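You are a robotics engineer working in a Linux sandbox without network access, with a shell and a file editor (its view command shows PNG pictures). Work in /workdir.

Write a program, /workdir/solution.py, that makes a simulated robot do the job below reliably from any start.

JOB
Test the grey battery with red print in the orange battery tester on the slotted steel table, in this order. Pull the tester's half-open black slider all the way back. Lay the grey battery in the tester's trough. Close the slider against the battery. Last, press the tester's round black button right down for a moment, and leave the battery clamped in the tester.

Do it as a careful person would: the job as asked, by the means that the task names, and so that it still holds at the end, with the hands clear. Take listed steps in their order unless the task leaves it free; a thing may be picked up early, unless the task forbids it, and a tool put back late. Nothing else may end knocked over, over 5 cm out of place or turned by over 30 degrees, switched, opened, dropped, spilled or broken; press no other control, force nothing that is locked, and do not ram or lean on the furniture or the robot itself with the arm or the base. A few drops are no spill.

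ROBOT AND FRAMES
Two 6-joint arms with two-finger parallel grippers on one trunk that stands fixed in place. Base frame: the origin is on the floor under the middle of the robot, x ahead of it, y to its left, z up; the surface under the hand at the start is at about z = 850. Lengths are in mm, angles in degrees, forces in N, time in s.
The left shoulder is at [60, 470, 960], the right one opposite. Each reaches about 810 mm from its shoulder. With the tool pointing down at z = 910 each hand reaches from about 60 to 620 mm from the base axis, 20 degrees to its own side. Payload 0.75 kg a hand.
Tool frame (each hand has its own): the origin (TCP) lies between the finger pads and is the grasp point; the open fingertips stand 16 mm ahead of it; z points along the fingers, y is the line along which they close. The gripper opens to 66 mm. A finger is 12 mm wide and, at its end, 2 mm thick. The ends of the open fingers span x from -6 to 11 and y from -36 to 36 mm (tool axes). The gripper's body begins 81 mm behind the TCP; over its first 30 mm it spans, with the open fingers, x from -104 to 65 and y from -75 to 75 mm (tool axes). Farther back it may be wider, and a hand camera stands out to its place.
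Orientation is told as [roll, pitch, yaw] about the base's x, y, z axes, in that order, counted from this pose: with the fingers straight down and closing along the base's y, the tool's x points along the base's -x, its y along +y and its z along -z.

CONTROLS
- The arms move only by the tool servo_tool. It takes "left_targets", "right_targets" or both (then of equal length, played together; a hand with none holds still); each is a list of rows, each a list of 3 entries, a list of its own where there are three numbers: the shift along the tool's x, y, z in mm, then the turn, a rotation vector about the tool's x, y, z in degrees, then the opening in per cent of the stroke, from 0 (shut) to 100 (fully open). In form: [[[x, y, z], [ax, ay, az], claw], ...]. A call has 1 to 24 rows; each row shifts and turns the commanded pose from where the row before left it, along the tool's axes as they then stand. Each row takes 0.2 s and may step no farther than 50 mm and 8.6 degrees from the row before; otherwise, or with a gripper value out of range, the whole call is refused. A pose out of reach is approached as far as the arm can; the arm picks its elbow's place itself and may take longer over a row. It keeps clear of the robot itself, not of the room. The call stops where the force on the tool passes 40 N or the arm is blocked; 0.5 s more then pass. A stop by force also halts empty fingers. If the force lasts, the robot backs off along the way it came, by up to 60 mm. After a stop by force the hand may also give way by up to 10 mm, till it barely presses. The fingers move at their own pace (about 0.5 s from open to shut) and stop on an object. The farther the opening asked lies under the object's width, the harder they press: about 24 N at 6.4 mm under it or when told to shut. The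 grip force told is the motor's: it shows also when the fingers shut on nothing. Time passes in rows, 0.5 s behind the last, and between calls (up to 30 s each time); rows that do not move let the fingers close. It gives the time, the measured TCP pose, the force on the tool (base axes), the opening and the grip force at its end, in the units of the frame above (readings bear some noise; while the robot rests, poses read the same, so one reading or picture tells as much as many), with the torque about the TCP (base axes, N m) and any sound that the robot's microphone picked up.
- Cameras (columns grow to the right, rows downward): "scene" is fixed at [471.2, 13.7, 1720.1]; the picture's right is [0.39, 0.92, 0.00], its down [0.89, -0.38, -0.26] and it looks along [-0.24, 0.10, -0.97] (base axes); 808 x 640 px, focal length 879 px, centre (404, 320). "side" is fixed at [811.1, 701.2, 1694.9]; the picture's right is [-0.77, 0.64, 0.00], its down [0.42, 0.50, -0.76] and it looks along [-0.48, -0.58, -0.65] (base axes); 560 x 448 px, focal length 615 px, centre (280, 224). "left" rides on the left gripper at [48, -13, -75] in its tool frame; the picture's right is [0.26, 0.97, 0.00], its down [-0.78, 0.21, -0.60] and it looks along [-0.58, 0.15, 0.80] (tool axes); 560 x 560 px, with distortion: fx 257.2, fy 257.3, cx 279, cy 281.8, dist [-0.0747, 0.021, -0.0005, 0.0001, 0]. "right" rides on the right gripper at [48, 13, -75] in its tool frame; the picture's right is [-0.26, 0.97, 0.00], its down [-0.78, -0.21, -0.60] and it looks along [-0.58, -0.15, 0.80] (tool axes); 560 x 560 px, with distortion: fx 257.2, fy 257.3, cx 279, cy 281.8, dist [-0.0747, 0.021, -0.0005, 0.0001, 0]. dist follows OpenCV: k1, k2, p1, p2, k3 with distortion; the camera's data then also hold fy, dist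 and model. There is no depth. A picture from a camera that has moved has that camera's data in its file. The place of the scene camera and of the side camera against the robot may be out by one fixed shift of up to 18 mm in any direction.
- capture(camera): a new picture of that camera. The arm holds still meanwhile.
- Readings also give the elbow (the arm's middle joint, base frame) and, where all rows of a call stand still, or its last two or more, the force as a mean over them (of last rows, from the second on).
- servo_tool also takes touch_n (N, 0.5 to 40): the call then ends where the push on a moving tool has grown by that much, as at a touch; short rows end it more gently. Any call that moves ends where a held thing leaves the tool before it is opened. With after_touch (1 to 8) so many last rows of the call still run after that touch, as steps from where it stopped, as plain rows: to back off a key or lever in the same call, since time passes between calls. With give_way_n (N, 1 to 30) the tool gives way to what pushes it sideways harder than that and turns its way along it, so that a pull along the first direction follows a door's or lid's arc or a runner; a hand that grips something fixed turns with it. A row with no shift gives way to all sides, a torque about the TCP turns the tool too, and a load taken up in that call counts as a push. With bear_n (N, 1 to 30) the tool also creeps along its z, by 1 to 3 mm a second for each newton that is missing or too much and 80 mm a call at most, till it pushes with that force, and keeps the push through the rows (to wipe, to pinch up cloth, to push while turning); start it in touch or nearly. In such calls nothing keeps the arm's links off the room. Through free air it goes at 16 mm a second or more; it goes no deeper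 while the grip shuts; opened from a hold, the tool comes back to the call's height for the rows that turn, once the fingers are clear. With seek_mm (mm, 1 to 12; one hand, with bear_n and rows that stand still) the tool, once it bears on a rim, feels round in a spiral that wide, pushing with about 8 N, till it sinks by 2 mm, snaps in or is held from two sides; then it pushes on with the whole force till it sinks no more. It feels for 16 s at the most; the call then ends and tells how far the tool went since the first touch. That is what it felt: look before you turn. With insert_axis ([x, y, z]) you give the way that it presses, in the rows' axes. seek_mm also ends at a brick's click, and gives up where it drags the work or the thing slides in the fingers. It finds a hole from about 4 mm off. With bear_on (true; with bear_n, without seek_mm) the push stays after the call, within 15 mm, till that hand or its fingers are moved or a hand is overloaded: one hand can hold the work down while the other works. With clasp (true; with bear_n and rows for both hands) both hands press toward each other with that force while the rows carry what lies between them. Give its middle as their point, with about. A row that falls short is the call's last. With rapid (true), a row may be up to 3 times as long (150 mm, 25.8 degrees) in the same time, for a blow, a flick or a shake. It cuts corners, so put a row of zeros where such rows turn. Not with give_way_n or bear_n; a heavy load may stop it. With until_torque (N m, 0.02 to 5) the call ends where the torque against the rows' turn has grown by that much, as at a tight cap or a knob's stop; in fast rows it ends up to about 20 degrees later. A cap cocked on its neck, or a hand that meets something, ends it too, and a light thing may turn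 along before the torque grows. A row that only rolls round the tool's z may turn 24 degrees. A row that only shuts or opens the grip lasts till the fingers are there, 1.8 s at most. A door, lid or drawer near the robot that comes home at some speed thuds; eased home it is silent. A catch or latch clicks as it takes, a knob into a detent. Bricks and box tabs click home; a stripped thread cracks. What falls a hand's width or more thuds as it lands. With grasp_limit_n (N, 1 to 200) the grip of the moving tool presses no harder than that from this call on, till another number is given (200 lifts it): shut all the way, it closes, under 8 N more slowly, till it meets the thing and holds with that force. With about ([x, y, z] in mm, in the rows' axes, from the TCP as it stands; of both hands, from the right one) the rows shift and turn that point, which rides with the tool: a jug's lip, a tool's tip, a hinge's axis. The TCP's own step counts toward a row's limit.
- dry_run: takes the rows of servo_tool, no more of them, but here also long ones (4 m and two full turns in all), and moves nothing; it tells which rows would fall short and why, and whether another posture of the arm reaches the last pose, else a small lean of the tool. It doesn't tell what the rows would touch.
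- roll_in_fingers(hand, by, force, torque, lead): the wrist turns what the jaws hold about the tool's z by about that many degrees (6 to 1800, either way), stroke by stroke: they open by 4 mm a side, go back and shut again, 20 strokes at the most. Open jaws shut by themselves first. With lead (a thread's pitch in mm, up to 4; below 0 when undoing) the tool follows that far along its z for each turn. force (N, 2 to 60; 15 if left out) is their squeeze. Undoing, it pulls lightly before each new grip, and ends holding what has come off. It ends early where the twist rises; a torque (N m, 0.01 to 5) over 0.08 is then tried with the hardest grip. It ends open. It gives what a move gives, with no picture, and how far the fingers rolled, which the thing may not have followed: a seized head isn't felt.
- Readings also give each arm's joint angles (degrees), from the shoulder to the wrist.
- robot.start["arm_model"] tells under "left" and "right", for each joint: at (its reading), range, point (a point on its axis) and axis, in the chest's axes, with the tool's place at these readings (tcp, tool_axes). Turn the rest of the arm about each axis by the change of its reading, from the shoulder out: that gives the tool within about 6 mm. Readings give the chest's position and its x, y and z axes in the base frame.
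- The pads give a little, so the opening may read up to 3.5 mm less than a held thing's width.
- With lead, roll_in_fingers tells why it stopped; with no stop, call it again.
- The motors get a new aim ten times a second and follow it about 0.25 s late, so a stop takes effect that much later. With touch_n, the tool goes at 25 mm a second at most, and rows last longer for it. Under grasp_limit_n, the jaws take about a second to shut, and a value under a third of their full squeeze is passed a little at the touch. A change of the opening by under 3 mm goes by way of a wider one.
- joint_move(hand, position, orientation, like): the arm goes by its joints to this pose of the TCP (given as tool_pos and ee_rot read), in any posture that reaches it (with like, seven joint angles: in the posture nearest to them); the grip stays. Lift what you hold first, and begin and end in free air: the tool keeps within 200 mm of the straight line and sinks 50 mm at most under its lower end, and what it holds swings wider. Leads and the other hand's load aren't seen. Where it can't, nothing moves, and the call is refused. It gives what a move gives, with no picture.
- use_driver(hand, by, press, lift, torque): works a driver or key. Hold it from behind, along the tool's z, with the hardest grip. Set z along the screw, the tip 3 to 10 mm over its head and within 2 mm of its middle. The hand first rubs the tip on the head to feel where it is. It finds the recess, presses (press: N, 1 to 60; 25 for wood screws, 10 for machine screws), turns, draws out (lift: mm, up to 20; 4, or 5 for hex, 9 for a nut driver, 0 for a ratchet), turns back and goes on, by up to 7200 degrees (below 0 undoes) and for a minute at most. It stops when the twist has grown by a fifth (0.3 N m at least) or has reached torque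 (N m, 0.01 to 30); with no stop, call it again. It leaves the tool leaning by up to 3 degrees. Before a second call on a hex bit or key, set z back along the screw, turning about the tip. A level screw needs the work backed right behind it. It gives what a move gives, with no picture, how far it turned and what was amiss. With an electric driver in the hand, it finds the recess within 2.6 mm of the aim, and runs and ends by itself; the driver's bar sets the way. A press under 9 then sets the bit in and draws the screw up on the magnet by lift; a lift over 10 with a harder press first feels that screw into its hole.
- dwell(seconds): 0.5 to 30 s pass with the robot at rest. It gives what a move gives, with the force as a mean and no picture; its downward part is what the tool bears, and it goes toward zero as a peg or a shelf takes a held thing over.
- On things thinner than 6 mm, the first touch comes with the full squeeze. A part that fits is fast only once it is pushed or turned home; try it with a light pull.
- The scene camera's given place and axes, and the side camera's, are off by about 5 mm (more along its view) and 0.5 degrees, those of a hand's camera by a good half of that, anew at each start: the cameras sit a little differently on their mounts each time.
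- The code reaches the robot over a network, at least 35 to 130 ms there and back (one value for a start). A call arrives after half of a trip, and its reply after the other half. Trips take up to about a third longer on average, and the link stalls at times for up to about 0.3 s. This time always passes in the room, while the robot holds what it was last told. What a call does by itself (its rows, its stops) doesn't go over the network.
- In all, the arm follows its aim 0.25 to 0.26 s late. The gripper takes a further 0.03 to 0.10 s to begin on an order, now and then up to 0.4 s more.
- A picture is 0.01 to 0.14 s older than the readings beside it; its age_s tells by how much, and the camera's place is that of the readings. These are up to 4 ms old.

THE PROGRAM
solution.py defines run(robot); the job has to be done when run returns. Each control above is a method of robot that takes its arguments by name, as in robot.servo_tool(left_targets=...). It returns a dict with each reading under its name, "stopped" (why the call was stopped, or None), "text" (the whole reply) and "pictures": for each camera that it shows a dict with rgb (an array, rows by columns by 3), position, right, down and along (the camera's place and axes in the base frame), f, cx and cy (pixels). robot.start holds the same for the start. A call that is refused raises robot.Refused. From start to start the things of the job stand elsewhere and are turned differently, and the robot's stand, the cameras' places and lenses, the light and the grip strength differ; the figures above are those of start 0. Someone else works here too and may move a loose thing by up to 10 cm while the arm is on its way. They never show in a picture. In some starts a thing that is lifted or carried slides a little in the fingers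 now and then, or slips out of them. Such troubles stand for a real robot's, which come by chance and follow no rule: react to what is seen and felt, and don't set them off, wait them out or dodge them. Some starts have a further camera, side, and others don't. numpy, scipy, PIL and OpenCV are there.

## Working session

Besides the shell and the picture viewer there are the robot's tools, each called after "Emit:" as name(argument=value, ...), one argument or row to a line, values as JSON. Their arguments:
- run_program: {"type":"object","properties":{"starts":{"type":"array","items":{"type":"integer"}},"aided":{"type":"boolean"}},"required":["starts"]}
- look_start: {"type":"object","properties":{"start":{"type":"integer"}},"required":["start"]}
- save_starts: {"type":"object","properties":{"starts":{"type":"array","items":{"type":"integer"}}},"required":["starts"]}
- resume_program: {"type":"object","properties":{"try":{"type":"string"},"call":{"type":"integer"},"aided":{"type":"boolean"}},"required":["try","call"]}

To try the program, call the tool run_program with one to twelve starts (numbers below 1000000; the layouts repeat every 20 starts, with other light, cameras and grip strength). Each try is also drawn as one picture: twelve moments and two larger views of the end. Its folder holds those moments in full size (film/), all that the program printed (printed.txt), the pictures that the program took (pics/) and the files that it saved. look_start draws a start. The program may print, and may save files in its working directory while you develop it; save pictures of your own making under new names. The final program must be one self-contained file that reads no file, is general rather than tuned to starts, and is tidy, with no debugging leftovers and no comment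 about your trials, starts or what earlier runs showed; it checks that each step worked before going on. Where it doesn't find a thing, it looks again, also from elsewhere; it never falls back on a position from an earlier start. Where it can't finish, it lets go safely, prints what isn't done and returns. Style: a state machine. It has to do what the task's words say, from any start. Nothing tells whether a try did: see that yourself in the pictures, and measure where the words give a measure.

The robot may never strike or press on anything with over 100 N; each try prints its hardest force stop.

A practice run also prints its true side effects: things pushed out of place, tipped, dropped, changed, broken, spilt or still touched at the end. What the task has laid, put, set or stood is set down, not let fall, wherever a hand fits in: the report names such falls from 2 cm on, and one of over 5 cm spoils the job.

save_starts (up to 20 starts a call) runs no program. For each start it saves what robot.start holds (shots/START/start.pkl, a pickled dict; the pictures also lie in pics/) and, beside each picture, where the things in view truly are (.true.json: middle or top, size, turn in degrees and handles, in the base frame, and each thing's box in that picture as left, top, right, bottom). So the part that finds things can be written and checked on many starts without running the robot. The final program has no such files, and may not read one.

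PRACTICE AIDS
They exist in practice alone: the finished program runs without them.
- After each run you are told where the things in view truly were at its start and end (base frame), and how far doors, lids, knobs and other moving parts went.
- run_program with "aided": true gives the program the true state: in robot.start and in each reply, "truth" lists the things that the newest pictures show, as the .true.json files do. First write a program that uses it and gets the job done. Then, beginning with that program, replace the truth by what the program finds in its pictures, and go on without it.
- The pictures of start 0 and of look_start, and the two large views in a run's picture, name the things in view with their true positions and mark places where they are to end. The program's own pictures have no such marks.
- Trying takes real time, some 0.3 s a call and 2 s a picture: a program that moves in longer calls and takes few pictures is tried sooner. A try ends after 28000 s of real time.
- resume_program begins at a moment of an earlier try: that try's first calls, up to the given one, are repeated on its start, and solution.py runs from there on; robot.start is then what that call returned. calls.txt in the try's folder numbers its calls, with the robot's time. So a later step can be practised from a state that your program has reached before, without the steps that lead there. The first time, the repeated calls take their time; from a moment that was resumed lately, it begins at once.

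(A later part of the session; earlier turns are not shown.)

```bash
cd /workdir && ls && cat mk.sh && wc -l src/*.py && cat src/a_vision.py
```

```text
__pycache__
bat0.py
cam.py
core.py
e1.py
e2.py
fing.py
geo.py
lat.py
lib0.py
mk.sh
mont.py
pics
runs
shots
solution.py
src
start0
t_maps.py
t_plan.py
t_vis.py
tab.py
tips.py
v
cat src/a_vision.py src/b_arm.py src/c_job.py > core.py
if [ "$1" = final ]; then cp core.py solution.py; else cat core.py src/z_dev.py $2 > solution.py; fi
python3 -m py_compile solution.py
  462 src/a_vision.py
  190 src/b_arm.py
  342 src/c_job.py
   34 src/z_dev.py
 1028 total
"""Test the grey battery with red print in the orange battery tester.

The joints are soft and their readings are some degrees out, so all fine moves
are closed over the hand cameras: the table's slots tell where a camera truly
is, and the outline of the fingers tells where it sits on its hand.

Lengths are in mm, angles in degrees. A pose is a 4 x 4 matrix in the base frame.
"""
import enum
import itertools
from dataclasses import dataclass

import cv2
import numpy as np
from scipy.optimize import least_squares
from scipy.spatial import cKDTree
from scipy.spatial.transform import Rotation

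TABLE_Z = 850.0
ROW_PITCH, SLOT_PITCH = 10.185, 20.683      # every other row is staggered by half a slot

# Tester frame: origin on the table under its middle, y along the trough
# towards the fixed (minus) contact, z up.
TESTER_HALF = np.array([42.5, 60.0])
DECK_Z = 22.0
TROUGH_X, CONTACT_Y = 12.5, 45.0
SLIDER_SHUT_Y, SLIDER_TRAVEL, SLIDER_TOP, SLIDER_WIDTH = -12.0, 30.0, 58.0, 24.0
BUTTON = np.array([-25.5, -35.0, 29.5])     # middle of its top
BUTTON_TRAVEL = 3.0
DISPLAY_MIDDLE, DISPLAY_HALF = np.array([-25.5, 23.0]), np.array([12.5, 28.5])

# Battery frame: origin in its middle, z towards the plus end with the red band.
RADIUS, HALF_LENGTH = 13.0, 25.0
BAND_FROM, BAND_TO = 15.0, 23.0

# Tool frame: the outline of an open finger as the hand camera sees it, each
# edge with a direction into the finger, and the middle of the fingers' ends.
STROKE = 66.0
FINGER_EDGES = (((-0.7, 33.0, 16.0), (-22.0, 38.7, -45.0), (1, 0, 0)),
                ((8.8, 36.2, 16.0), (16.4, 50.5, -20.0), (-1, 0, 0)),
                ((-0.7, 33.0, 16.0), (8.8, 33.0, 16.0), (0, 0, -1)))
TIP = np.array([4.0, 0.0, 16.0])

UP = np.array([0.0, 0.0, 1.0])
FINGERS_DOWN = np.diag([-1.0, 1.0, -1.0])


# ---------------------------------------------------------------- geometry

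def turn(vector):
    """Rotation matrix of a rotation vector."""
    return cv2.Rodrigues(np.radians(np.asarray(vector, float)))[0]


def turn_vector(matrix):
    return Rotation.from_matrix(matrix).as_rotvec(degrees=True)


def make_pose(point=(0, 0, 0), axes=None):
    pose = np.eye(4)
    pose[:3, 3] = point
    if axes is not None:
        pose[:3, :3] = axes
    return pose


def shifted(pose, by):
    return make_pose(pose[:3, 3] + by, pose[:3, :3])


def apply(pose, points):
    return np.asarray(points, float) @ pose[:3, :3].T + pose[:3, 3]


def unit(vector):
    return vector / np.maximum(np.linalg.norm(vector, axis=-1, keepdims=True), 1e-9)


def azimuth(vector):
    return np.degrees(np.arctan2(vector[1], vector[0]))


def wrapped(angle):
    return (angle + 180) % 360 - 180


def grid(*axes):
    return np.stack(np.meshgrid(*axes, indexing="ij"), -1).reshape(-1, len(axes)).astype(float)


def span(reach, step):
    return np.arange(-reach, reach + step / 2, step)


def ramp(value, zero, one):
    return np.clip((value - zero) / (one - zero), 0, 1)


def box_distance(points, half):
    """Signed distance from a rectangle about the origin, negative inside."""
    return (np.abs(points) - half).max(-1)


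# ---------------------------------------------------------------- pictures

RED, ORANGE, LIGHT, PLAIN, SOLID = range(5)
DBG=[]


def camera_pose(picture):
    axes = np.array([picture["right"], picture["down"], picture["along"]], float).T
    return make_pose(picture["position"], Rotation.from_matrix(axes).as_matrix())


class View:
    """A picture, the pose of its camera and the feature maps that patterns are matched on."""

    def __init__(self, picture, pose):
        self.pose = pose
        self.located = False
        f = picture["f"]
        self.lens = np.array([[f, 0, picture["cx"]], [0, picture.get("fy", f), picture["cy"]], [0, 0, 1.0]])
        self.distortion = np.array(picture.get("dist", np.zeros(5)), float)

        rgb = picture["rgb"].astype(np.float32)
        green = rgb[..., 1]
        size = int(8 * f / max(pose[2, 3] - TABLE_Z, 100)) | 1      # a little wider than a slot
        around = cv2.blur(cv2.morphologyEx(green, cv2.MORPH_CLOSE, np.ones((size, size))), (3, 3))
        self.slot_mask = ((green < 0.65 * around) & (around > 70)).astype(np.uint8)

        # The steel between the slots sets the white balance and the scale of brightness.
        steel = (cv2.dilate(self.slot_mask, np.ones((7, 7))) > 0) & (green > 0.85 * around) & (green > 70)
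        white = np.median(rgb[steel], axis=0) if steel.any() else np.full(3, 200.0, np.float32)
        r, g, b = np.moveaxis(cv2.GaussianBlur(rgb, (0, 0), 0.6) / white, -1, 0)
        yellowness = (g - b) / np.maximum(r - g, 0.02)
        red = ramp(r - g, 0.06, 0.3) * ramp(yellowness, 0.45, 0.25) * ramp(b - g, 0.15, 0.08)
        orange = ramp(r - b, 0.08, 0.5) * ramp(yellowness, 0.2, 0.35) * ramp(yellowness, 2.5, 1.5)
        plain = ramp(green / (around + 1), 0.5, 0.8) * ramp(r, 0.25, 0.35) * (1 - orange)
        plain = np.maximum(plain, ramp(red, 0.0, 0.3))
        solid = ramp(cv2.morphologyEx(np.maximum(r, g), cv2.MORPH_CLOSE, np.ones((5, 5))), 0.85, 0.2)
        self.maps = [m.astype(np.float32) for m in (red, orange, ramp(g, 0.3, 1.0), plain, solid)]

    @property
    def eye(self):
        return self.pose[:3, 3]

    def project(self, points):
        local = (points - self.eye) @ self.pose[:3, :3]
        depth = np.maximum(local[..., 2], 1e-3)
        x, y = np.clip(local[..., 0] / depth, -3, 3), np.clip(local[..., 1] / depth, -3, 3)
        k1, k2, p1, p2, k3 = self.distortion
        rr = x * x + y * y
        gain = 1 + rr * (k1 + rr * (k2 + rr * k3))
        u = x * gain + 2 * p1 * x * y + p2 * (rr + 2 * x * x)
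        v = y * gain + 2 * p2 * x * y + p1 * (rr + 2 * y * y)
        return u * self.lens[0, 0] + self.lens[0, 2], v * self.lens[1, 1] + self.lens[1, 2]

    def rays(self, pixels):
        flat = cv2.undistortPoints(np.asarray(pixels, float).reshape(-1, 1, 2), self.lens, self.distortion)
        return np.c_[flat.reshape(-1, 2), np.ones(len(flat))] @ self.pose[:3, :3].T

    def on_level(self, pixel, z):
        """The point at height z that a pixel shows, or None where it looks past that level."""
        ray = self.rays(pixel)[0]
        reach = (z - self.eye[2]) / ray[2] if abs(ray[2]) > 0.03 else -1
        return self.eye + reach * ray if reach > 0 else None

    def sample(self, feature, points):
        """A feature map at points given as an array of poses by points by 3."""
        u, v = self.project(points)
        return cv2.remap(self.maps[feature], u.astype(np.float32), v.astype(np.float32), cv2.INTER_LINEAR)

    def blobs(self, feature, level, min_pixels):
        """The middle pixel and the size of each blob of a feature, the largest first."""
        _, _, stats, middles = cv2.connectedComponentsWithStats((self.maps[feature] > level).astype(np.uint8))
        return [(middles[i], stats[i, 4]) for i in 1 + np.argsort(-stats[1:, 4]) if stats[i, 4] >= min_pixels]

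    def slot_rays(self):
        """Rays to the dark blobs that have the size of a slot."""
        _, _, stats, middles = cv2.connectedComponentsWithStats(self.slot_mask, connectivity=4)
        rays = self.rays(middles)
        steep = np.maximum(-rays[:, 2], 1e-3)
        area = stats[:, 4] * ((self.eye[2] - TABLE_Z) / self.lens[0, 0]) ** 2 / steep ** 3
        rows, columns = self.slot_mask.shape
        whole = (stats[:, :2].min(1) > 0) & (stats[:, 0] + stats[:, 2] < columns) & (stats[:, 1] + stats[:, 3] < rows)
        return rays[whole & (steep > 0.2) & (stats[:, 4] >= 8) & (area > 22) & (area < 130)]


class Table:
    """The slot pattern: locates cameras over it and notes where it was seen bare."""

    def __init__(self, view):
        self.anchor = None
        self.bare = np.zeros((0, 2))
        slots = self._hits(view.slot_rays(), view.eye, np.zeros(4))
        angles = np.radians(np.arange(-90.0, 90.0))
        fit = np.zeros(len(angles))
        if len(slots) > 1:
            steps = np.diff(slots[cKDTree(slots).query_pairs(30, output_type="ndarray")], axis=1)[:, 0]
            fit = np.cos(2 * np.pi / ROW_PITCH * steps @ [np.cos(angles), np.sin(angles)]).sum(0)
        self.axes = turn(UP * np.degrees(angles[fit.argmax()]))[:2, :2]

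    @staticmethod
    def _hits(rays, eye, error):
        """Where rays meet the table, with the camera turned by error[:3] and raised by error[3]."""
        rays = rays @ turn(error[:3]).T
        return eye[:2] + rays[:, :2] * ((TABLE_Z - eye[2] - error[3]) / rays[:, 2:])

    def _nearest_node(self, offsets):
        across, along = np.moveaxis(offsets @ self.axes, -1, 0)
        nodes = []
        for row in (np.floor(across / ROW_PITCH), np.floor(across / ROW_PITCH) + 1):
            column = np.round(along / SLOT_PITCH - row / 2) + row / 2
            nodes.append(np.stack([row * ROW_PITCH, column * SLOT_PITCH], -1) @ self.axes.T)
        first, second = (np.linalg.norm(node - offsets, axis=-1, keepdims=True) for node in nodes)
        return np.where(first < second, *nodes)

    def _grow(self, rays, eye, seed, apart):
        """Fit the camera's error and a slot's place to ever wider rings of slots about that one."""
        x = np.r_[np.zeros(4), seed]
        for radius in (18, 28, 40, 60, 90, 130, 200, 400):
            hits = self._hits(rays, eye, x)
            nodes = self._nearest_node(hits - x[4:])
            near = (apart < radius) & (np.linalg.norm(hits - x[4:] - nodes, axis=1) < (4 if radius < 50 else 2))
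            weight = 300 / np.hypot(np.linalg.norm(hits[near] - eye[:2], axis=1), eye[2] - TABLE_Z)

            def misfit(x):
                off = self._hits(rays[near], eye, x) - x[4:] - nodes[near]
                return np.r_[(off * weight[:, None]).ravel(), x[:3] / 3.5, x[3] / 8]

            x = least_squares(misfit, x, loss="soft_l1", max_nfev=8).x
        hits = self._hits(rays, eye, x) - x[4:]
        return x, hits[np.linalg.norm(hits - self._nearest_node(hits), axis=1) < 1.0] + x[4:]

    def locate(self, view):
        """Correct the view's pose. Along the table it goes to the nearest place that fits the slots."""
        rays, eye = view.slot_rays(), view.eye
        if len(rays) < 25:
            return view
        hits = self._hits(rays, eye, np.zeros(4))
        apart = np.linalg.norm(hits[:, None] - hits, axis=2)
        seeds = np.flatnonzero((apart < 28).sum(1) >= 8)
        seeds = seeds[np.argsort(np.linalg.norm(hits[seeds] - eye[:2], axis=1))]
        error, slots = None, ()
        for seed in seeds[:48:6]:
            x, fitting = self._grow(rays, eye, hits[seed], apart[seed])
            if len(fitting) > len(slots):
                error, slots = x, fitting
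            if len(slots) > 0.7 * len(rays):
                break
        if len(slots) < max(25, 0.5 * len(rays)):
            return view
        if self.anchor is None:
            self.anchor = error[4:]
        offset = error[4:] - self.anchor
        shift = self._nearest_node(offset) - offset
        view.pose = make_pose(eye + np.r_[shift, error[3]], turn(error[:3]) @ view.pose[:3, :3])
        view.located = True
        self.bare = np.unique(np.vstack([self.bare, np.round((slots + shift) / 4) * 4]), axis=0)
        return view

    def gap(self, points):
        """How far each point lies from table that was seen bare."""
        return cKDTree(self.bare).query(points[..., :2])[0]


# ---------------------------------------------------------------- finding things

def match(view, pattern, poses):
    """Score of a pattern, a list of (feature, weight, points), at each of some poses."""
    score = np.zeros(len(poses))
    for feature, weight, points in pattern:
        if len(points):
            placed = points @ poses[:, :3, :3].transpose(0, 2, 1) + poses[:, None, :3, 3]
            score += weight * view.sample(feature, placed).mean(1)
    return score


def search(view, pattern, pose_of, candidates, steps, rounds=5):
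    """The best of the candidate parameters, refined on ever finer grids. Returns them and their score."""
    offsets = grid(*[(-1, -0.5, 0, 0.5, 1)] * len(steps)) * steps
    candidates = np.asarray(candidates, float)
    for _ in range(rounds + 1):
        scores = match(view, pattern, pose_of(candidates))
        best = candidates[scores.argmax()]
        candidates, offsets = best + offsets, offsets * 0.55
    return best, scores.max()


def shift_poses(shifts):
    poses = np.tile(np.eye(4), (len(shifts), 1, 1))
    poses[:, :3, 3] = shifts
    return poses


def level_poses(params, z):
    """Poses at height z from rows of x, y and yaw."""
    poses = shift_poses(np.c_[params[:, :2], np.full(len(params), z)])
    poses[:, :3, :3] = Rotation.from_rotvec(params[:, 2:] * UP, degrees=True).as_matrix()
    return poses


def at_height(points, z):
    return np.c_[points, np.full(len(points), z)]


def find_camera_shift(view):
    """How far a hand camera sits from its told place, from the open fingers in a view in the tool frame."""
    def outline(widths):
        inside, outside = [], []
        for side, (start, end, inward) in itertools.product((-1, 1), FINGER_EDGES):
            start, end = np.array([start, end]) * [1, side, 1]
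            points = np.linspace(start, end, int(np.linalg.norm(end - start) / 2) + 2)[1:-1]
            normals = unit(np.cross(points - view.eye, end - start))
            normals *= np.sign(normals @ inward)[:, None] * np.linalg.norm(points - view.eye, axis=1)[:, None] / 100
            inside += [points + width * normals for width in widths]
            outside += [points - width * normals for width in widths]
        return [(SOLID, 1, np.vstack(inside)), (SOLID, -1, np.vstack(outside))]

    shift, _ = search(view, outline((1.0, 2.5)), shift_poses, grid(span(10, 2), span(8, 2), span(12, 2)), (2, 2, 2), 2)
    shift, score = search(view, outline((0.4, 0.9)), shift_poses, [shift], (1.2, 1.2, 1.2))
    return -shift if score > 0.3 else None


def tester_pattern(width, step):
    """Orange deck against the display and the button's ring, in a strip along their edges."""
    points = grid(span(TESTER_HALF[0] + width, step), span(TESTER_HALF[1] + width, step))
    from_marks = np.minimum(box_distance(points - DISPLAY_MIDDLE, DISPLAY_HALF),
                            np.linalg.norm(points - BUTTON[:2], axis=1) - 10.5)
    on_deck = box_distance(points, TESTER_HALF) < -1.5
    return [(ORANGE, 1, at_height(points[on_deck & (from_marks > 0) & (from_marks < width)], DECK_Z + 0.5)),
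            (ORANGE, -1, at_height(points[(from_marks < 0) & (from_marks > -width)], DECK_Z + 0.5))]


TESTER_ROUGH, TESTER_FINE = tester_pattern(12, 4.3), tester_pattern(1.6, 0.83)


def find_tester(view, near=None):
    """The tester's pose, or None. With near, it is sought about that pose only."""
    def pose_of(params):
        return level_poses(params, TABLE_Z)

    if near is None:
        middles = [view.on_level(pixel, TABLE_Z + DECK_Z) for pixel, _ in view.blobs(ORANGE, 0.5, 150)[:2]]
        guesses = [np.r_[middle[:2], 0] + grid(span(30, 6), span(30, 6), np.arange(0, 360, 12))
                   for middle in middles if middle is not None]
    else:
        guesses = [np.r_[near[:2, 3], azimuth(near[:2, 0])] + grid(span(24, 4), span(24, 4), span(6, 6))]
    for candidates in guesses:
        params, rough = search(view, TESTER_ROUGH, pose_of, candidates, (4, 4, 6), 2)
        params, fine = search(view, TESTER_FINE, pose_of, params + grid(span(3, 1), span(3, 1), span(4, 2)), (1, 1, 1.5))
        DBG.append((round(rough,2),round(fine,2)))
        if rough > 0.5 and fine > 0.25:
            return pose_of(params[None])[0]
    return None


def find_slider(view, tester):
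    """How far the slider is open, from the white cross on its black top, or None."""
    points = grid(span(9, 0.5), span(4.5, 0.5))
    cross = np.minimum(box_distance(points, [3.5, 1.0]), box_distance(points, [1.0, 3.5])) <= 0
    pattern = [(LIGHT, 1, at_height(points[cross], 0)), (LIGHT, -1, at_height(points[~cross], 0)),
               (ORANGE, -1, at_height(points, 0))]

    def pose_of(params):
        return tester @ shift_poses(at_height(params * [1, -1] + [TROUGH_X, SLIDER_SHUT_Y], SLIDER_TOP))

    params, score = search(view, pattern, pose_of, grid(span(2, 1), np.arange(-4, SLIDER_TRAVEL + 5)), (0.7, 0.7), 3)
    return params[1] if score > 0.2 else None


def battery_pattern(eye):
    """The battery as seen from a point in its own frame: a red band on a plain body."""
    distance = max(np.hypot(eye[0], eye[1]), RADIUS + 0.5)
    facing, limb = np.arctan2(eye[1], eye[0]), np.arccos(RADIUS / distance)

    def mantle(start, end, step):
        across, along = grid(np.linspace(-0.97, 0.97, 17), np.arange(start + step / 2, end, step)).T
        angle = facing + np.arcsin(across * np.sin(limb))
        return np.c_[RADIUS * np.cos(angle), RADIUS * np.sin(angle), along]

    def beside(start, end, step):
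        side, out, along = grid((-1, 1), (0.5, 1.5, 2.5), np.arange(start + step / 2, end, step)).T
        angle = facing + side * limb
        return np.c_[(RADIUS + out) * np.cos(angle), (RADIUS + out) * np.sin(angle), along]

    body = mantle(-HALF_LENGTH + 1, BAND_FROM, 2)
    return [(RED, 1.0, mantle(BAND_FROM, BAND_TO, 1)),
            (RED, -0.45, mantle(BAND_FROM - 3, BAND_FROM, 1)),
            (RED, -0.45, mantle(BAND_TO, BAND_TO + 3, 1)),
            (RED, -0.3, beside(BAND_FROM, BAND_TO, 1)),
            (PLAIN, 0.8, body),
            (PLAIN, -0.15, beside(-HALF_LENGTH, BAND_FROM, 1))]


def fit_battery(view, pose_of, candidate_sets, steps):
    """The best pose of a family and its score, which is 0 unless the picture shows the battery there."""
    def pattern_at(params):
        return battery_pattern(apply(np.linalg.inv(pose_of(params[None])[0]), view.eye))

    params, _ = max((search(view, pattern_at(candidates.mean(0)), pose_of, candidates, steps, 0)
                     for candidates in candidate_sets), key=lambda found: found[1])
    for scale in (1.0, 0.4):
        pattern = pattern_at(params)
        params, score = search(view, pattern, pose_of, [params], scale * np.array(steps), 3)
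    pose = pose_of(params[None])
    band, below, above, beside, body, _ = (match(view, [(feature, 1, points)], pose)[0] for feature, _, points in pattern)
    DBG.append(np.array([score,band,below,above,beside,body]))
    shown = band > 0.25 and max(below, above, beside) < 0.75 * band and body > 0.85
    return pose[0], score if shown else 0.0


LYING = make_pose(axes=turn([0, 90, 0]))    # the battery's z along x, its x down


def find_battery(view, tester, near, reach):
    """The battery's pose and score near a point: standing, or lying on the table or the tester. Or (None, 0)."""
    band_middle = (BAND_FROM + BAND_TO) / 2

    def standing(params):
        return shift_poses(at_height(params, TABLE_Z + HALF_LENGTH))

    def lying(z):
        return lambda params: level_poses(params, z) @ LYING @ make_pose(-UP * band_middle)

    def band_at(pixel, pixels, height):
        point = view.on_level(pixel, TABLE_Z + height)
        if point is None or np.linalg.norm(point[:2] - near[:2]) > reach:
            return None
        area = pixels * (np.linalg.norm(point - view.eye) / view.lens[0, 0]) ** 2
        return point if 20 < area < 900 else None

    found = [(None, 0.0)]
    for pixel, pixels in view.blobs(RED, 0.3, 6):
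        band = band_at(pixel, pixels, HALF_LENGTH + band_middle)
        if band is not None:
            middle = band[:2] + 0.8 * RADIUS * unit(band[:2] - view.eye[:2])
            found.append(fit_battery(view, standing, [middle + grid(span(12, 2), span(12, 2))], (2, 2)))
        for floor in (0.0, DECK_Z):
            band = band_at(pixel, pixels, floor + RADIUS)
            if band is None:
                continue
            from_tester = box_distance(apply(np.linalg.inv(tester), band)[:2], TESTER_HALF)
            if (from_tester < 15) if floor else (from_tester > -15):
                band -= 0.8 * RADIUS * unit(band - view.eye) * [-1, -1, 0]
                around = grid(span(8, 4), span(8, 4), span(15, 15))
                found.append(fit_battery(view, lying(band[2]), [np.r_[band[:2], yaw] + around for yaw in range(0, 360, 45)], (4, 4, 10)))
        if len(found) > 12:
            break
    return max(found, key=lambda pair: pair[1])


def find_held_battery(view, tool, grip):
    """The battery's pose in the tool frame, about the grip that is expected, or None."""
    def pose_of(params):
        slid = shift_poses(params[:, [0, 0, 1]] * [1, 0, 1])
        slid[:, :3, :3] = Rotation.from_rotvec(params[:, 2:] * [0, 1, 0], degrees=True).as_matrix()
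        return tool @ grip @ slid

    around = grid(span(6, 3), span(16, 2), span(8, 8))
    pose, score = fit_battery(view, pose_of, [around + [0, 0, swing] for swing in (0, -24, 24)], (2, 1.5, 6))
    return np.linalg.inv(tool) @ pose if score else None
```

```bash
cd /workdir && cat src/b_arm.py src/z_dev.py
```

```text
# ---------------------------------------------------------------- arms

class Trouble(Exception):
    """A step did not work out."""


class Kinematics:
    """One arm's six joints, from the robot's own model of them."""

    JOINTS = [0, 1, 3, 4, 5, 6]

    def __init__(self, start, hand):
        model = start["arm_model"][hand]
        chest = make_pose(start["chest position"], np.array(start["chest axes"]).T)
        self.home, self.limits = (np.array(model[key])[self.JOINTS] for key in ("at", "range"))
        self.points = apply(chest, model["point"])[self.JOINTS]
        self.axes = unit(np.array(model["axis"])[self.JOINTS] @ chest[:3, :3].T)
        self.tool = chest @ make_pose(model["tcp"], Rotation.from_matrix(np.array(model["tool_axes"]).T).as_matrix())
        self.shoulder = self.points[1]
        self.upper_arm, self.forearm, self.hand = np.linalg.norm(
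            np.diff([*self.points[[1, 2, 4]], self.tool[:3, 3]], axis=0), axis=1)

    def forward(self, joints):
        """The tool's pose, and its change per radian of each joint."""
        link, axes, points = np.eye(4), [], []
        for axis, point, angle in zip(self.axes, self.points, joints - self.home):
            axes.append(link[:3, :3] @ axis)
            points.append(apply(link, point))
            rotation = turn(axis * angle)
            link = link @ make_pose(point - rotation @ point, rotation)
        pose = link @ self.tool
        return pose, np.vstack([np.cross(axes, pose[:3, 3] - points).T, self.hand * np.transpose(axes)])

    def inverse(self, goal, joints):
        """The joints for a pose, starting from these ones, or None."""
        for _ in range(30):
            pose, jacobian = self.forward(joints)
            error = np.r_[goal[:3, 3] - pose[:3, 3], self.hand * np.radians(turn_vector(goal[:3, :3] @ pose[:3, :3].T))]
            if np.linalg.norm(error) < 0.03:
                return joints
            step = np.degrees(np.linalg.solve(jacobian.T @ jacobian + 4 * np.eye(6), jacobian.T @ error))
            joints = joints + step * min(1, 15 / np.abs(step).max())
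        return None

    def lean_and_twist(self, pose):
        """The fingers' lean from straight down, as a rotation vector, and the hand's yaw under it."""
        fingers = pose[:3, 2]
        lean = unit(np.cross(-UP, fingers)) * np.degrees(np.arccos(np.clip(-fingers[2], -1, 1)))
        outward = azimuth(pose[:3, 3] - self.shoulder)
        return lean, outward + wrapped(azimuth(-turn(-lean) @ pose[:3, 0]) - outward)

    def strain(self, pose):
        """0 for an easy pose, 1 and more for one that is nearly stretched, singular or at a joint's end."""
        reach = pose[:3, 3] - self.hand * pose[:3, 2] - self.shoulder
        length = np.linalg.norm(reach)
        if not 150 < length < self.upper_arm + self.forearm:
            return np.inf
        along = reach / length
        above = unit(UP - along * along[2])
        cosine = (length ** 2 + self.forearm ** 2 - self.upper_arm ** 2) / (2 * length * self.forearm)
        forearm = cosine * along - np.sqrt(1 - cosine ** 2) * above
        bend = np.degrees(np.arccos(np.clip(forearm @ pose[:3, 2], -1, 1)))
        upward = unit(UP - forearm * forearm[2]) @ pose[:3, 2]
        twist = abs(self.lean_and_twist(pose)[1] - azimuth(pose[:3, 3] - self.shoulder))
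        stretch = length / (self.upper_arm + self.forearm)
        return max(0, (stretch - 0.85) / 0.115, (42 - bend) / 20, (bend - 95) / 15, upward / 0.2, (twist - 145) / 20)

    def path(self, start, goal, step):
        """Poses along a straight line, slowing down at its end, with the wrist turning the way it can."""
        (lean0, twist0), (lean1, twist1) = self.lean_and_twist(start), self.lean_and_twist(goal)
        shift = goal[:3, 3] - start[:3, 3]
        angle = np.linalg.norm(lean1 - lean0) + abs(twist1 - twist0)
        count = int(max(np.linalg.norm(shift) / step, angle / 6)) + 1
        shares = np.r_[np.arange(1, count), count - 0.45, count - 0.15, count] / count
        return [make_pose(start[:3, 3] + share * shift, turn(lean0 + share * (lean1 - lean0))
                          @ turn(UP * (twist0 + share * (twist1 - twist0))) @ FINGERS_DOWN) for share in shares]


class Arm:
    """An arm with its hand camera. Its poses are true ones: the readings, corrected by the last look."""

    STICKING = np.array([0.2, 0.9, 0.45, 0.2, 0.3, 0.25])   # first guess of how far each joint trails its command
    LEAST_STEP = np.array([0.04, 0.05, 0.07, 0.2, 0.12, 0.3])

    def __init__(self, robot, hand, table):
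        self.robot, self.hand, self.table = robot, hand, table
        self.kinematics = Kinematics(robot.start, hand)
        self._read(robot.start)
        self.command = self.joints
        self.trail = {1: self.STICKING.copy(), -1: -self.STICKING}
        self.opening = STROKE
        self.shift, self.rotation = np.zeros(3), np.eye(3)
        self.mount = np.linalg.inv(self.reading) @ camera_pose(robot.start["pictures"][hand])
        self.calibrated = False

    def _read(self, reply):
        axes = Rotation.from_euler("xyz", reply[f"{self.hand}_ee_rot"], degrees=True).as_matrix() @ FINGERS_DOWN
        self.reading = make_pose(reply[f"{self.hand}_tool_pos"], axes)
        self.width = reply[f"{self.hand}_gripper_width"]
        self.force = np.array(reply[f"{self.hand}_force"])
        rounded = np.array(reply[f"{self.hand}_joint angles"])[Kinematics.JOINTS]
        exact = self.kinematics.inverse(self.reading, rounded)
        self.joints = rounded if exact is None else exact

    @property
    def pose(self):
        return make_pose(self.reading[:3, 3] + self.shift, self.rotation @ self.reading[:3, :3])

    def look(self, picture=None):
        """Take a picture and learn from it where the hand truly is."""
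        picture = picture or self.robot.capture(camera=self.hand)["pictures"][self.hand]
        view = View(picture, self.pose @ self.mount)
        if not self.calibrated and self.width > STROKE - 1.5:
            view.pose = self.mount
            shift = find_camera_shift(view)
            if shift is not None:
                self.mount, self.calibrated = shifted(self.mount, shift), True
            view.pose = self.pose @ self.mount
        if self.table.locate(view).located:
            pose = view.pose @ np.linalg.inv(self.mount)
            self.shift, self.rotation = pose[:3, 3] - self.reading[:3, 3], pose[:3, :3] @ self.reading[:3, :3].T
        return view

    def _commands(self, goal, step):
        """Joint commands that lead to a pose, each ahead of its joint by as much as that trails."""
        goal = make_pose(goal[:3, 3] - self.shift, self.rotation.T @ goal[:3, :3])
        route = [self.joints]
        for pose in self.kinematics.path(self.reading, goal, step):
            joints = self.kinematics.inverse(pose, route[-1])
            if joints is None or (joints < self.kinematics.limits[:, 0]).any() or (joints > self.kinematics.limits[:, 1]).any():
                raise Trouble(f"the {self.hand} hand cannot reach {np.round(goal[:3, 3])}")
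            route.append(joints)
        commands, ahead, ways = [self.command], self.command - self.joints, np.zeros(6)
        for before, joints in zip(route, route[1:]):
            turning = np.abs(route[-1] - before) + np.abs(joints - before) > self.LEAST_STEP
            ways = np.where(turning, np.sign(joints - before), ways)
            wanted = np.select([ways > 0, ways < 0], [self.trail[1], self.trail[-1]], ahead)
            if np.abs(wanted - ahead).max() > 0.3:
                commands.append(before + wanted)
            ahead = wanted
            commands.append(joints + ahead)
        return commands, ways

    def _send(self, commands, **options):
        poses = [self.kinematics.forward(joints)[0] for joints in commands]
        rows = []
        for before, after in zip(poses, poses[1:]):
            change = np.linalg.inv(before) @ after
            shift, rotation = change[:3, 3], turn_vector(change[:3, :3])
            parts = int(max(np.linalg.norm(shift) / 48, np.linalg.norm(rotation) / 8.4)) + 1
            rows += [[(turn(-rotation * part / parts) @ shift / parts).tolist(), (rotation / parts).tolist(),
                      100 * self.opening / STROKE] for part in range(parts)]
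        for first in range(0, len(rows), 24):
            reply = self.robot.servo_tool(**{f"{self.hand}_targets": rows[first:first + 24]}, **options)
            self._read(reply)
            if reply["stopped"]:
                self.command = self.joints
                raise Trouble(f"the {self.hand} hand was stopped: {reply['stopped']}")
        self.command = commands[-1]

    def move(self, goal, step=25.0, touching=False):
        """Go straight to a pose. A move through free air also teaches how far the joints trail."""
        before = self.joints
        commands, ways = self._commands(goal, step)
        self._send(commands)
        if not touching:
            share = np.where(np.abs(self.joints - before) < 3, 1.0, 0.4)
            for way, trail in self.trail.items():
                trail += (ways == way) * share * (self.command - self.joints - trail)

    def error(self, goal):
        """How far the fingertips are from where a pose has them, and by what angle the hand is off."""
        return apply(goal, TIP) - apply(self.pose, TIP), np.linalg.norm(turn_vector(goal[:3, :3] @ self.pose[:3, :3].T))

    def settle(self, goal, within=1.3, step=12.0):
        """Go to a pose and correct by eye until the hand is there. Returns the last view."""
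        for attempt in range(7):
            self.move(goal, step)
            view = self.look()
            off, angle = self.error(goal)
            slack = 1 + 0.25 * attempt
            if view.located and np.linalg.norm(off) < within * slack and angle < 1.5 * within * slack:
                return view
        raise Trouble(f"the {self.hand} hand does not settle at {np.round(goal[:3, 3])}")

    def grip(self, opening, force=200):
        self.opening = opening
        self._send([self.command] * 3, grasp_limit_n=force)


# ---- development wrapper
import pickle, traceback, time
np.set_printoptions(suppress=True, linewidth=200, precision=2)
_LOG = []
_look, _move, _grip, _run = Arm.look, Arm.move, Arm.grip, run
_STATE = ['']
def _dlook(self, picture=None):
    reply = None
    if picture is None:
        reply = self.robot.capture(camera=self.hand); picture = reply["pictures"][self.hand]
    old = self.pose; t = time.process_time()
    view = _look(self, picture)
    _LOG.append(dict(hand=self.hand, pic=picture, pose=view.pose, located=view.located, tool=self.pose, prior=old @ self.mount, width=self.width, mount=self.mount,
                     truth=(reply or {}).get('truth'), by=[f.name for f in traceback.extract_stack()[-5:-1]], tester=getattr(_JOB[0], 'tester', None) if _JOB else None))
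    print(f"   look#{len(_LOG)-1} {self.hand} ok={view.located} jump {self.pose[:3,3]-old[:3,3]} {np.linalg.norm(turn_vector(self.pose[:3,:3]@old[:3,:3].T)):.1f} shift {self.shift} cpu {time.process_time()-t:.2f}")
    return view
def _dmove(self, goal, *a, **k):
    d = goal[:3, 3] - self.pose[:3, 3]
    _move(self, goal, *a, **k); off, ang = self.error(goal)
    print(f"   move {self.hand} to {np.round(goal[:3,3])} by {np.round(d,1)} off {np.round(off,1)} {ang:.1f} F {self.force} w {self.width} q {np.round(self.joints)} lag {self.command-self.joints}")
def _dgrip(self, *a, **k):
    _grip(self, *a, **k); print(f"   grip {self.hand} {a} -> {self.width} F {self.force}")
Arm.look, Arm.move, Arm.grip = _dlook, _dmove, _dgrip
_JOB = []
_init = Job.__init__
def _dinit(self, robot): _JOB.append(self); _init(self, robot)
Job.__init__ = _dinit
def run(robot):
    try: _run(robot)
    except Exception: traceback.print_exc(); print(traceback.format_exc())
    pickle.dump(_LOG, open('log.pkl', 'wb'))
    print('\n' * 3000)
```

```bash
cd /workdir && cat src/c_job.py
```

```text
# ---------------------------------------------------------------- planning the grasp

GRIP_POINT = np.array([4.0, 0.0, 10.0])
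LAY_LEANS = (35, 25, 15)        # of the hand towards the plus end, as it lays the battery
TRAVEL_Z = TABLE_Z + 115
HAND_POINTS = np.vstack([
    grid((-5, 10), (-36, -18, 18, 36), (15,)), grid((-12, 14), (-48, -24, 24, 48), (-15,)),
    grid((-22, 33), (-62, -31, 0, 31, 62), (-45,)), grid((62,), (-28, 0, 28), (-66, -85)),
    grid((-25, 25), span(80, 40), (-82,)), grid((-108,), (-25, 0, 25), (-96, -125))])


def grip_pose(lean):
    """The battery in the tool frame. Lean 0 holds it crosswise, 90 holds it from its plus end."""
    return make_pose(GRIP_POINT, turn([0, -90 - lean, 0]))


def hand_on(battery, lean):
    return battery @ np.linalg.inv(grip_pose(lean))


def is_standing(battery):
    return battery[2, 2] > 0.7


def trough_pose(tester):
    """The battery in the trough, plus end to the slider and a little short of the fixed contact."""
    return tester @ make_pose([TROUGH_X, CONTACT_Y - HALF_LENGTH - 9, DECK_Z + RADIUS], turn(UP * -90)) @ LYING


def hand_over_tester(tester, point, lean, tool_point=GRIP_POINT):
    """The hand with its fingers closing across the trough and one of its points at a point of the tester."""
    axes = hand_on(trough_pose(tester), lean)[:3, :3]
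    return make_pose(apply(tester, point) - axes @ tool_point, axes)


def tester_height(points):
    """A bound on the tester's height at points of its frame, 0 beside it."""
    height = np.where(box_distance(points[:, :2], TESTER_HALF) < 4, DECK_Z + 4, 0.0)
    height[box_distance(points[:, :2] - [TROUGH_X, CONTACT_Y + 5], [16, 5]) < 4] = DECK_Z + 30
    height[box_distance(points[:, :2] - [TROUGH_X, SLIDER_SHUT_Y - SLIDER_TRAVEL], [12, 6]) < 4] = SLIDER_TOP + 4
    return height


@dataclass
class Grasp:
    arm: Arm
    lean: float
    roll: float                 # about the battery's own axis
    cost: float
    spot: np.ndarray = None     # where the battery is to be set down, unless it goes into the trough

    def hand_pose(self, battery):
        return hand_on(battery @ make_pose(axes=turn(UP * self.roll)), self.lean)


class Planner:
    """Chooses how to take the battery so that it can be laid with its plus end to the slider."""

    def __init__(self, table, tester, worker, arms):
        self.table, self.tester, self.worker, self.arms = table, tester, worker, arms

    def cost(self, arm, pose, battery):
        """Strain on the arm, and the hand's low parts over the tester or over table not seen bare."""
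        strain = max(arm.kinematics.strain(pose), arm.kinematics.strain(standoff(pose)))
        if strain > 1:
            return np.inf
        points = apply(pose, HAND_POINTS)
        low = points[points[:, 2] < TABLE_Z + 68]
        local = apply(np.linalg.inv(self.tester), low)
        height = tester_height(local)
        if (local[:, 2] < height + 1).any():
            return np.inf
        unknown = (height == 0) & (np.linalg.norm(low[:, :2] - battery[:2, 3], axis=1) > 25)
        return strain + 0.5 * ramp(self.table.gap(low[unknown]), 12, 24).sum()

    def grasps(self, arm, battery, leans):
        found = []
        for lean in leans:
            if is_standing(battery):
                outward = azimuth(battery[:3, 3] - arm.kinematics.shoulder) - azimuth(battery[:3, 0])
                ways = [(lean, outward + aside, abs(aside) / 200) for aside in span(90 if lean > 50 else 60, 10)]
            else:
                ways = [(lean, 0, 0.0)] if lean <= 90 else [(lean, 180, 0.0)]
            for lean, roll, extra in ways:
                grasp = Grasp(arm, lean, roll, extra)
                grasp.cost += self.cost(arm, grasp.hand_pose(battery), battery)
                if grasp.cost < np.inf:
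                    found.append(grasp)
        return sorted(found, key=lambda grasp: grasp.cost)

    def direct(self, battery):
        """The best grasp with which the working hand can go straight to the trough, or None."""
        for lean in LAY_LEANS[:1] if is_standing(battery) else LAY_LEANS:
            if self.worker.kinematics.strain(hand_on(trough_pose(self.tester), lean)) < 1:
                for grasp in self.grasps(self.worker, battery, [lean]):
                    return grasp
        return None

    def spots(self, battery):
        """Bare places near the tester that have a direct grasp, with their cost, the best first."""
        points = apply(self.tester, at_height(grid(span(100, 25), span(200, 25)), 0))
        around = grid(span(40, 20), span(40, 20))
        found = []
        for point in points[self.table.gap(points[:, None, :2] + around).max(1) < 14]:
            if is_standing(battery):
                spot = make_pose(point + UP * HALF_LENGTH)
            else:
                spot = make_pose(point + UP * RADIUS, trough_pose(self.tester)[:3, :3])
            grasp = self.direct(spot)
            if grasp:
                found.append((grasp.cost + np.linalg.norm(point[:2] - battery[:2, 3]) / 200, spot))
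        return sorted(found, key=lambda pair: pair[0])

    def by_way_of_spot(self, battery):
        """The best grasp with which either hand can bring the battery to such a place, or None."""
        leans = (90, 75, 60) if is_standing(battery) else (0, 20, -20, 35, -35, 180, 160, 200, 145, 215)
        grasps = [grasp for arm in self.arms for grasp in self.grasps(arm, battery, leans)[:12]]
        found = []
        for (cost, spot), grasp in itertools.product(self.spots(battery)[:12], grasps):
            if is_standing(battery):
                shoulder = grasp.arm.kinematics.shoulder
                swing = azimuth(spot[:3, 3] - shoulder) - azimuth(battery[:3, 3] - shoulder)
                spot = make_pose(spot[:3, 3], turn(UP * swing) @ battery[:3, :3])
            cost += grasp.cost + self.cost(grasp.arm, grasp.hand_pose(spot), spot)
            if cost < np.inf:
                found.append(Grasp(grasp.arm, grasp.lean, grasp.roll, cost, spot))
        return min(found, key=lambda grasp: grasp.cost, default=None)

    def plan(self, battery):
        direct = self.direct(battery)
        if direct and direct.cost < 1.3:
            return direct
        indirect = self.by_way_of_spot(battery)
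        return indirect if indirect and not (direct and direct.cost < indirect.cost + 0.5) else direct


def standoff(pose):
    """Above and behind a grasp, from where the hand camera sees the battery well."""
    return shifted(pose, UP * 65 + 25 * unit((pose[:3, 0] - pose[:3, 2]) * [1, 1, 0]))


# ---------------------------------------------------------------- the job

class State(enum.Enum):
    SURVEY = "find the tester"
    OPEN_SLIDER = "pull the slider back"
    FIND_BATTERY = "find the battery"
    PICK = "pick up the battery"
    HAND_OVER = "set the battery down for the other hand"
    LAY = "lay the battery in the trough"
    CLOSE_SLIDER = "close the slider"
    PRESS = "press the button"
    CHECK = "check that the battery is clamped"
    DONE = "done"


class Job:
    def __init__(self, robot):
        self.robot = robot
        picture = robot.start["pictures"]["scene"]
        self.scene = View(picture, camera_pose(picture))
        self.table = Table(self.scene)
        self.table.locate(self.scene)
        self.arms = [Arm(robot, hand, self.table) for hand in ("left", "right")]
        self.worker = self.tester = self.battery = self.grasp = None
        self.sightings = []

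    def rise(self, arm, z=TRAVEL_Z):
        if arm.pose[2, 3] < z - 15:
            arm.move(shifted(arm.pose, UP * (z - arm.pose[2, 3])), 15)

    def travel(self, arm, goal):
        for other in self.arms:
            if other is not arm:
                self.park(other)
        self.rise(arm)
        arm.move(shifted(goal, UP * max(0, TRAVEL_Z - goal[2, 3])), 35)

    def park(self, arm):
        shoulder = arm.kinematics.shoulder
        inward = -np.sign(shoulder[1]) * 20
        axes = turn(UP * inward)
        home = make_pose(np.r_[shoulder[:2], TABLE_Z + 200] + axes @ [270, 0, 0], axes @ FINGERS_DOWN)
        if np.linalg.norm(arm.pose[:3, 3] - home[:3, 3]) > 40:
            self.rise(arm)
            arm.move(home, 40)

    def view_tester(self):
        """Look at the whole tester from above its slider end and take its pose anew."""
        arm = self.worker
        pose = hand_over_tester(self.tester, [5, -55, 112], 20)
        self.travel(arm, pose)
        view = arm.look()
        tester = find_tester(view, self.tester)
        if tester is None or not view.located:
            raise Trouble("the tester is not in view")
        self.tester = tester
        return view

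    def survey(self):
        self.sightings = [arm.look(self.robot.start["pictures"][arm.hand]) for arm in self.arms]
        self.tester = find_tester(self.scene)
        if self.tester is None:
            raise Trouble("no tester")
        laying = hand_on(trough_pose(self.tester), LAY_LEANS[0])
        self.worker = min(self.arms, key=lambda arm: arm.kinematics.strain(laying))
        return State.OPEN_SLIDER

    def slide(self, start, end):
        """Pinch the slider by its sides, draw it along the trough and let go."""
        arm = self.worker

        def on_slider(travel, height=0):
            return hand_over_tester(self.tester, [TROUGH_X, SLIDER_SHUT_Y - travel, SLIDER_TOP - 9 + height], 20)

        arm.grip(SLIDER_WIDTH + 24)
        arm.settle(on_slider(start, 25), 3)
        arm.settle(on_slider(start), 1.6)
        arm.grip(0, 14)
        arm.move(on_slider(end), 3, touching=True)
        arm.look()
        arm.grip(SLIDER_WIDTH + 20)
        self.rise(arm)

    def open_slider(self):
        travel = find_slider(self.view_tester(), self.tester)
        print("slider", travel)
        if travel > SLIDER_TRAVEL - 1.2:
            return State.FIND_BATTERY
        self.slide(travel, SLIDER_TRAVEL + 5)
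        return State.OPEN_SLIDER

    def find_battery(self):
        if self.battery is None:
            pose, score = max((find_battery(view, self.tester, self.tester[:3, 3], 400) for view in self.sightings), key=lambda pair: pair[1])
            if not score:
                raise Trouble("no battery")
            self.battery = pose
        self.grasp = Planner(self.table, self.tester, self.worker, self.arms).plan(self.battery)
        print("battery", self.battery[:3, 3], self.grasp.arm.hand, self.grasp.lean, self.grasp.roll, self.grasp.cost, self.grasp.spot is not None and self.grasp.spot[:3, 3])
        return State.PICK

    def pick(self):
        grasp, arm = self.grasp, self.grasp.arm
        arm.grip(STROKE)
        self.travel(arm, standoff(grasp.hand_pose(self.battery)))
        view = arm.look()
        for stage in range(3):
            pose, score = find_battery(view, self.tester, self.battery[:3, 3], 120)
            print("seen", score, None if pose is None else pose[:3, 3] - self.battery[:3, 3], DBG[-3:])
            if not score:
                raise Trouble("battery lost")
            if stage < 2:
                self.battery = make_pose(pose[:3, 3], self.battery[:3, :3])
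                goal = grasp.hand_pose(self.battery)
                view = arm.settle(standoff(goal), 6) if stage == 0 else arm.settle(goal)
        arm.grip(0)
        arm.look()
        arm.move(shifted(arm.pose, UP * 25), 8)
        print("held", arm.width, self.held(arm))
        return State.LAY if grasp.spot is None else State.HAND_OVER

    def held(self, arm, view=None):
        view = view or arm.look()
        grip = grip_pose(self.grasp.lean)
        pose = find_held_battery(view, arm.pose, grip)
        if pose is not None:
            d = np.linalg.inv(grip) @ pose
            return np.round(d[:3, 3], 1), np.round(turn_vector(d[:3, :3]), 1), DBG[-1]
        return None, DBG[-1]

    def hand_over(self):
        grasp, arm = self.grasp, self.grasp.arm
        goal = grasp.hand_pose(grasp.spot)
        self.travel(arm, goal)
        print("held", arm.width, self.held(arm))
        print("held", arm.width, self.held(arm, arm.settle(shifted(goal, UP * 12), 3)))
        arm.move(shifted(goal, UP * -3), 3, touching=True)
        print("held", arm.width, self.held(arm), arm.error(goal))
        arm.grip(STROKE)
        self.rise(arm)
        self.battery = grasp.spot
        return State.FIND_BATTERY

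    def lay(self):
        grasp, arm = self.grasp, self.grasp.arm
        print("held", arm.width, self.held(arm, self.view_tester()))
        goal = hand_on(trough_pose(self.tester), grasp.lean)
        arm.move(shifted(goal, UP * 55), 20)
        print("held", arm.width, self.held(arm))
        print("held", arm.width, self.held(arm, arm.settle(shifted(goal, UP * 12))))
        arm.move(shifted(goal, UP * -3), 3, touching=True)
        print("held", arm.width, self.held(arm), arm.error(goal))
        arm.grip(2 * RADIUS + 14)
        self.rise(arm)
        return State.CLOSE_SLIDER

    def close_slider(self):
        view = self.view_tester()
        travel = find_slider(view, self.tester)
        pose, score = find_battery(view, self.tester, self.tester[:3, 3], 80)
        print("slider", travel, score, score and (np.linalg.inv(self.tester) @ pose)[:3, 2:].T)
        if travel < 2:
            return State.PRESS
        self.slide(travel, -5)
        return State.CLOSE_SLIDER

    def press(self):
        arm = self.worker

        def on_button(height):
            return hand_over_tester(self.tester, BUTTON + UP * height, 15, TIP)

        arm.grip(0)
        arm.settle(on_button(35), 3)
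        arm.settle(on_button(5))
        for depth in (0, -3, -6, -9, -12):
            arm.move(on_button(depth), 3, touching=True)
            arm.look()
            print("press", depth, arm.error(on_button(0)), arm.force, arm.command - arm.joints)
        self.rise(arm)
        arm.grip(STROKE)
        return State.CHECK

    def check(self):
        view = self.view_tester()
        print("slider", find_slider(view, self.tester))
        return State.DONE

    def run(self):
        state = State.SURVEY
        for _ in range(16):
            if state is State.DONE:
                break
            print("==", state.name)
            state = getattr(self, state.name.lower())()


def run(robot):
    Job(robot).run()
```

```bash
cd /workdir && sh mk.sh && ls runs
```

```text
002_start0
003_start0
```

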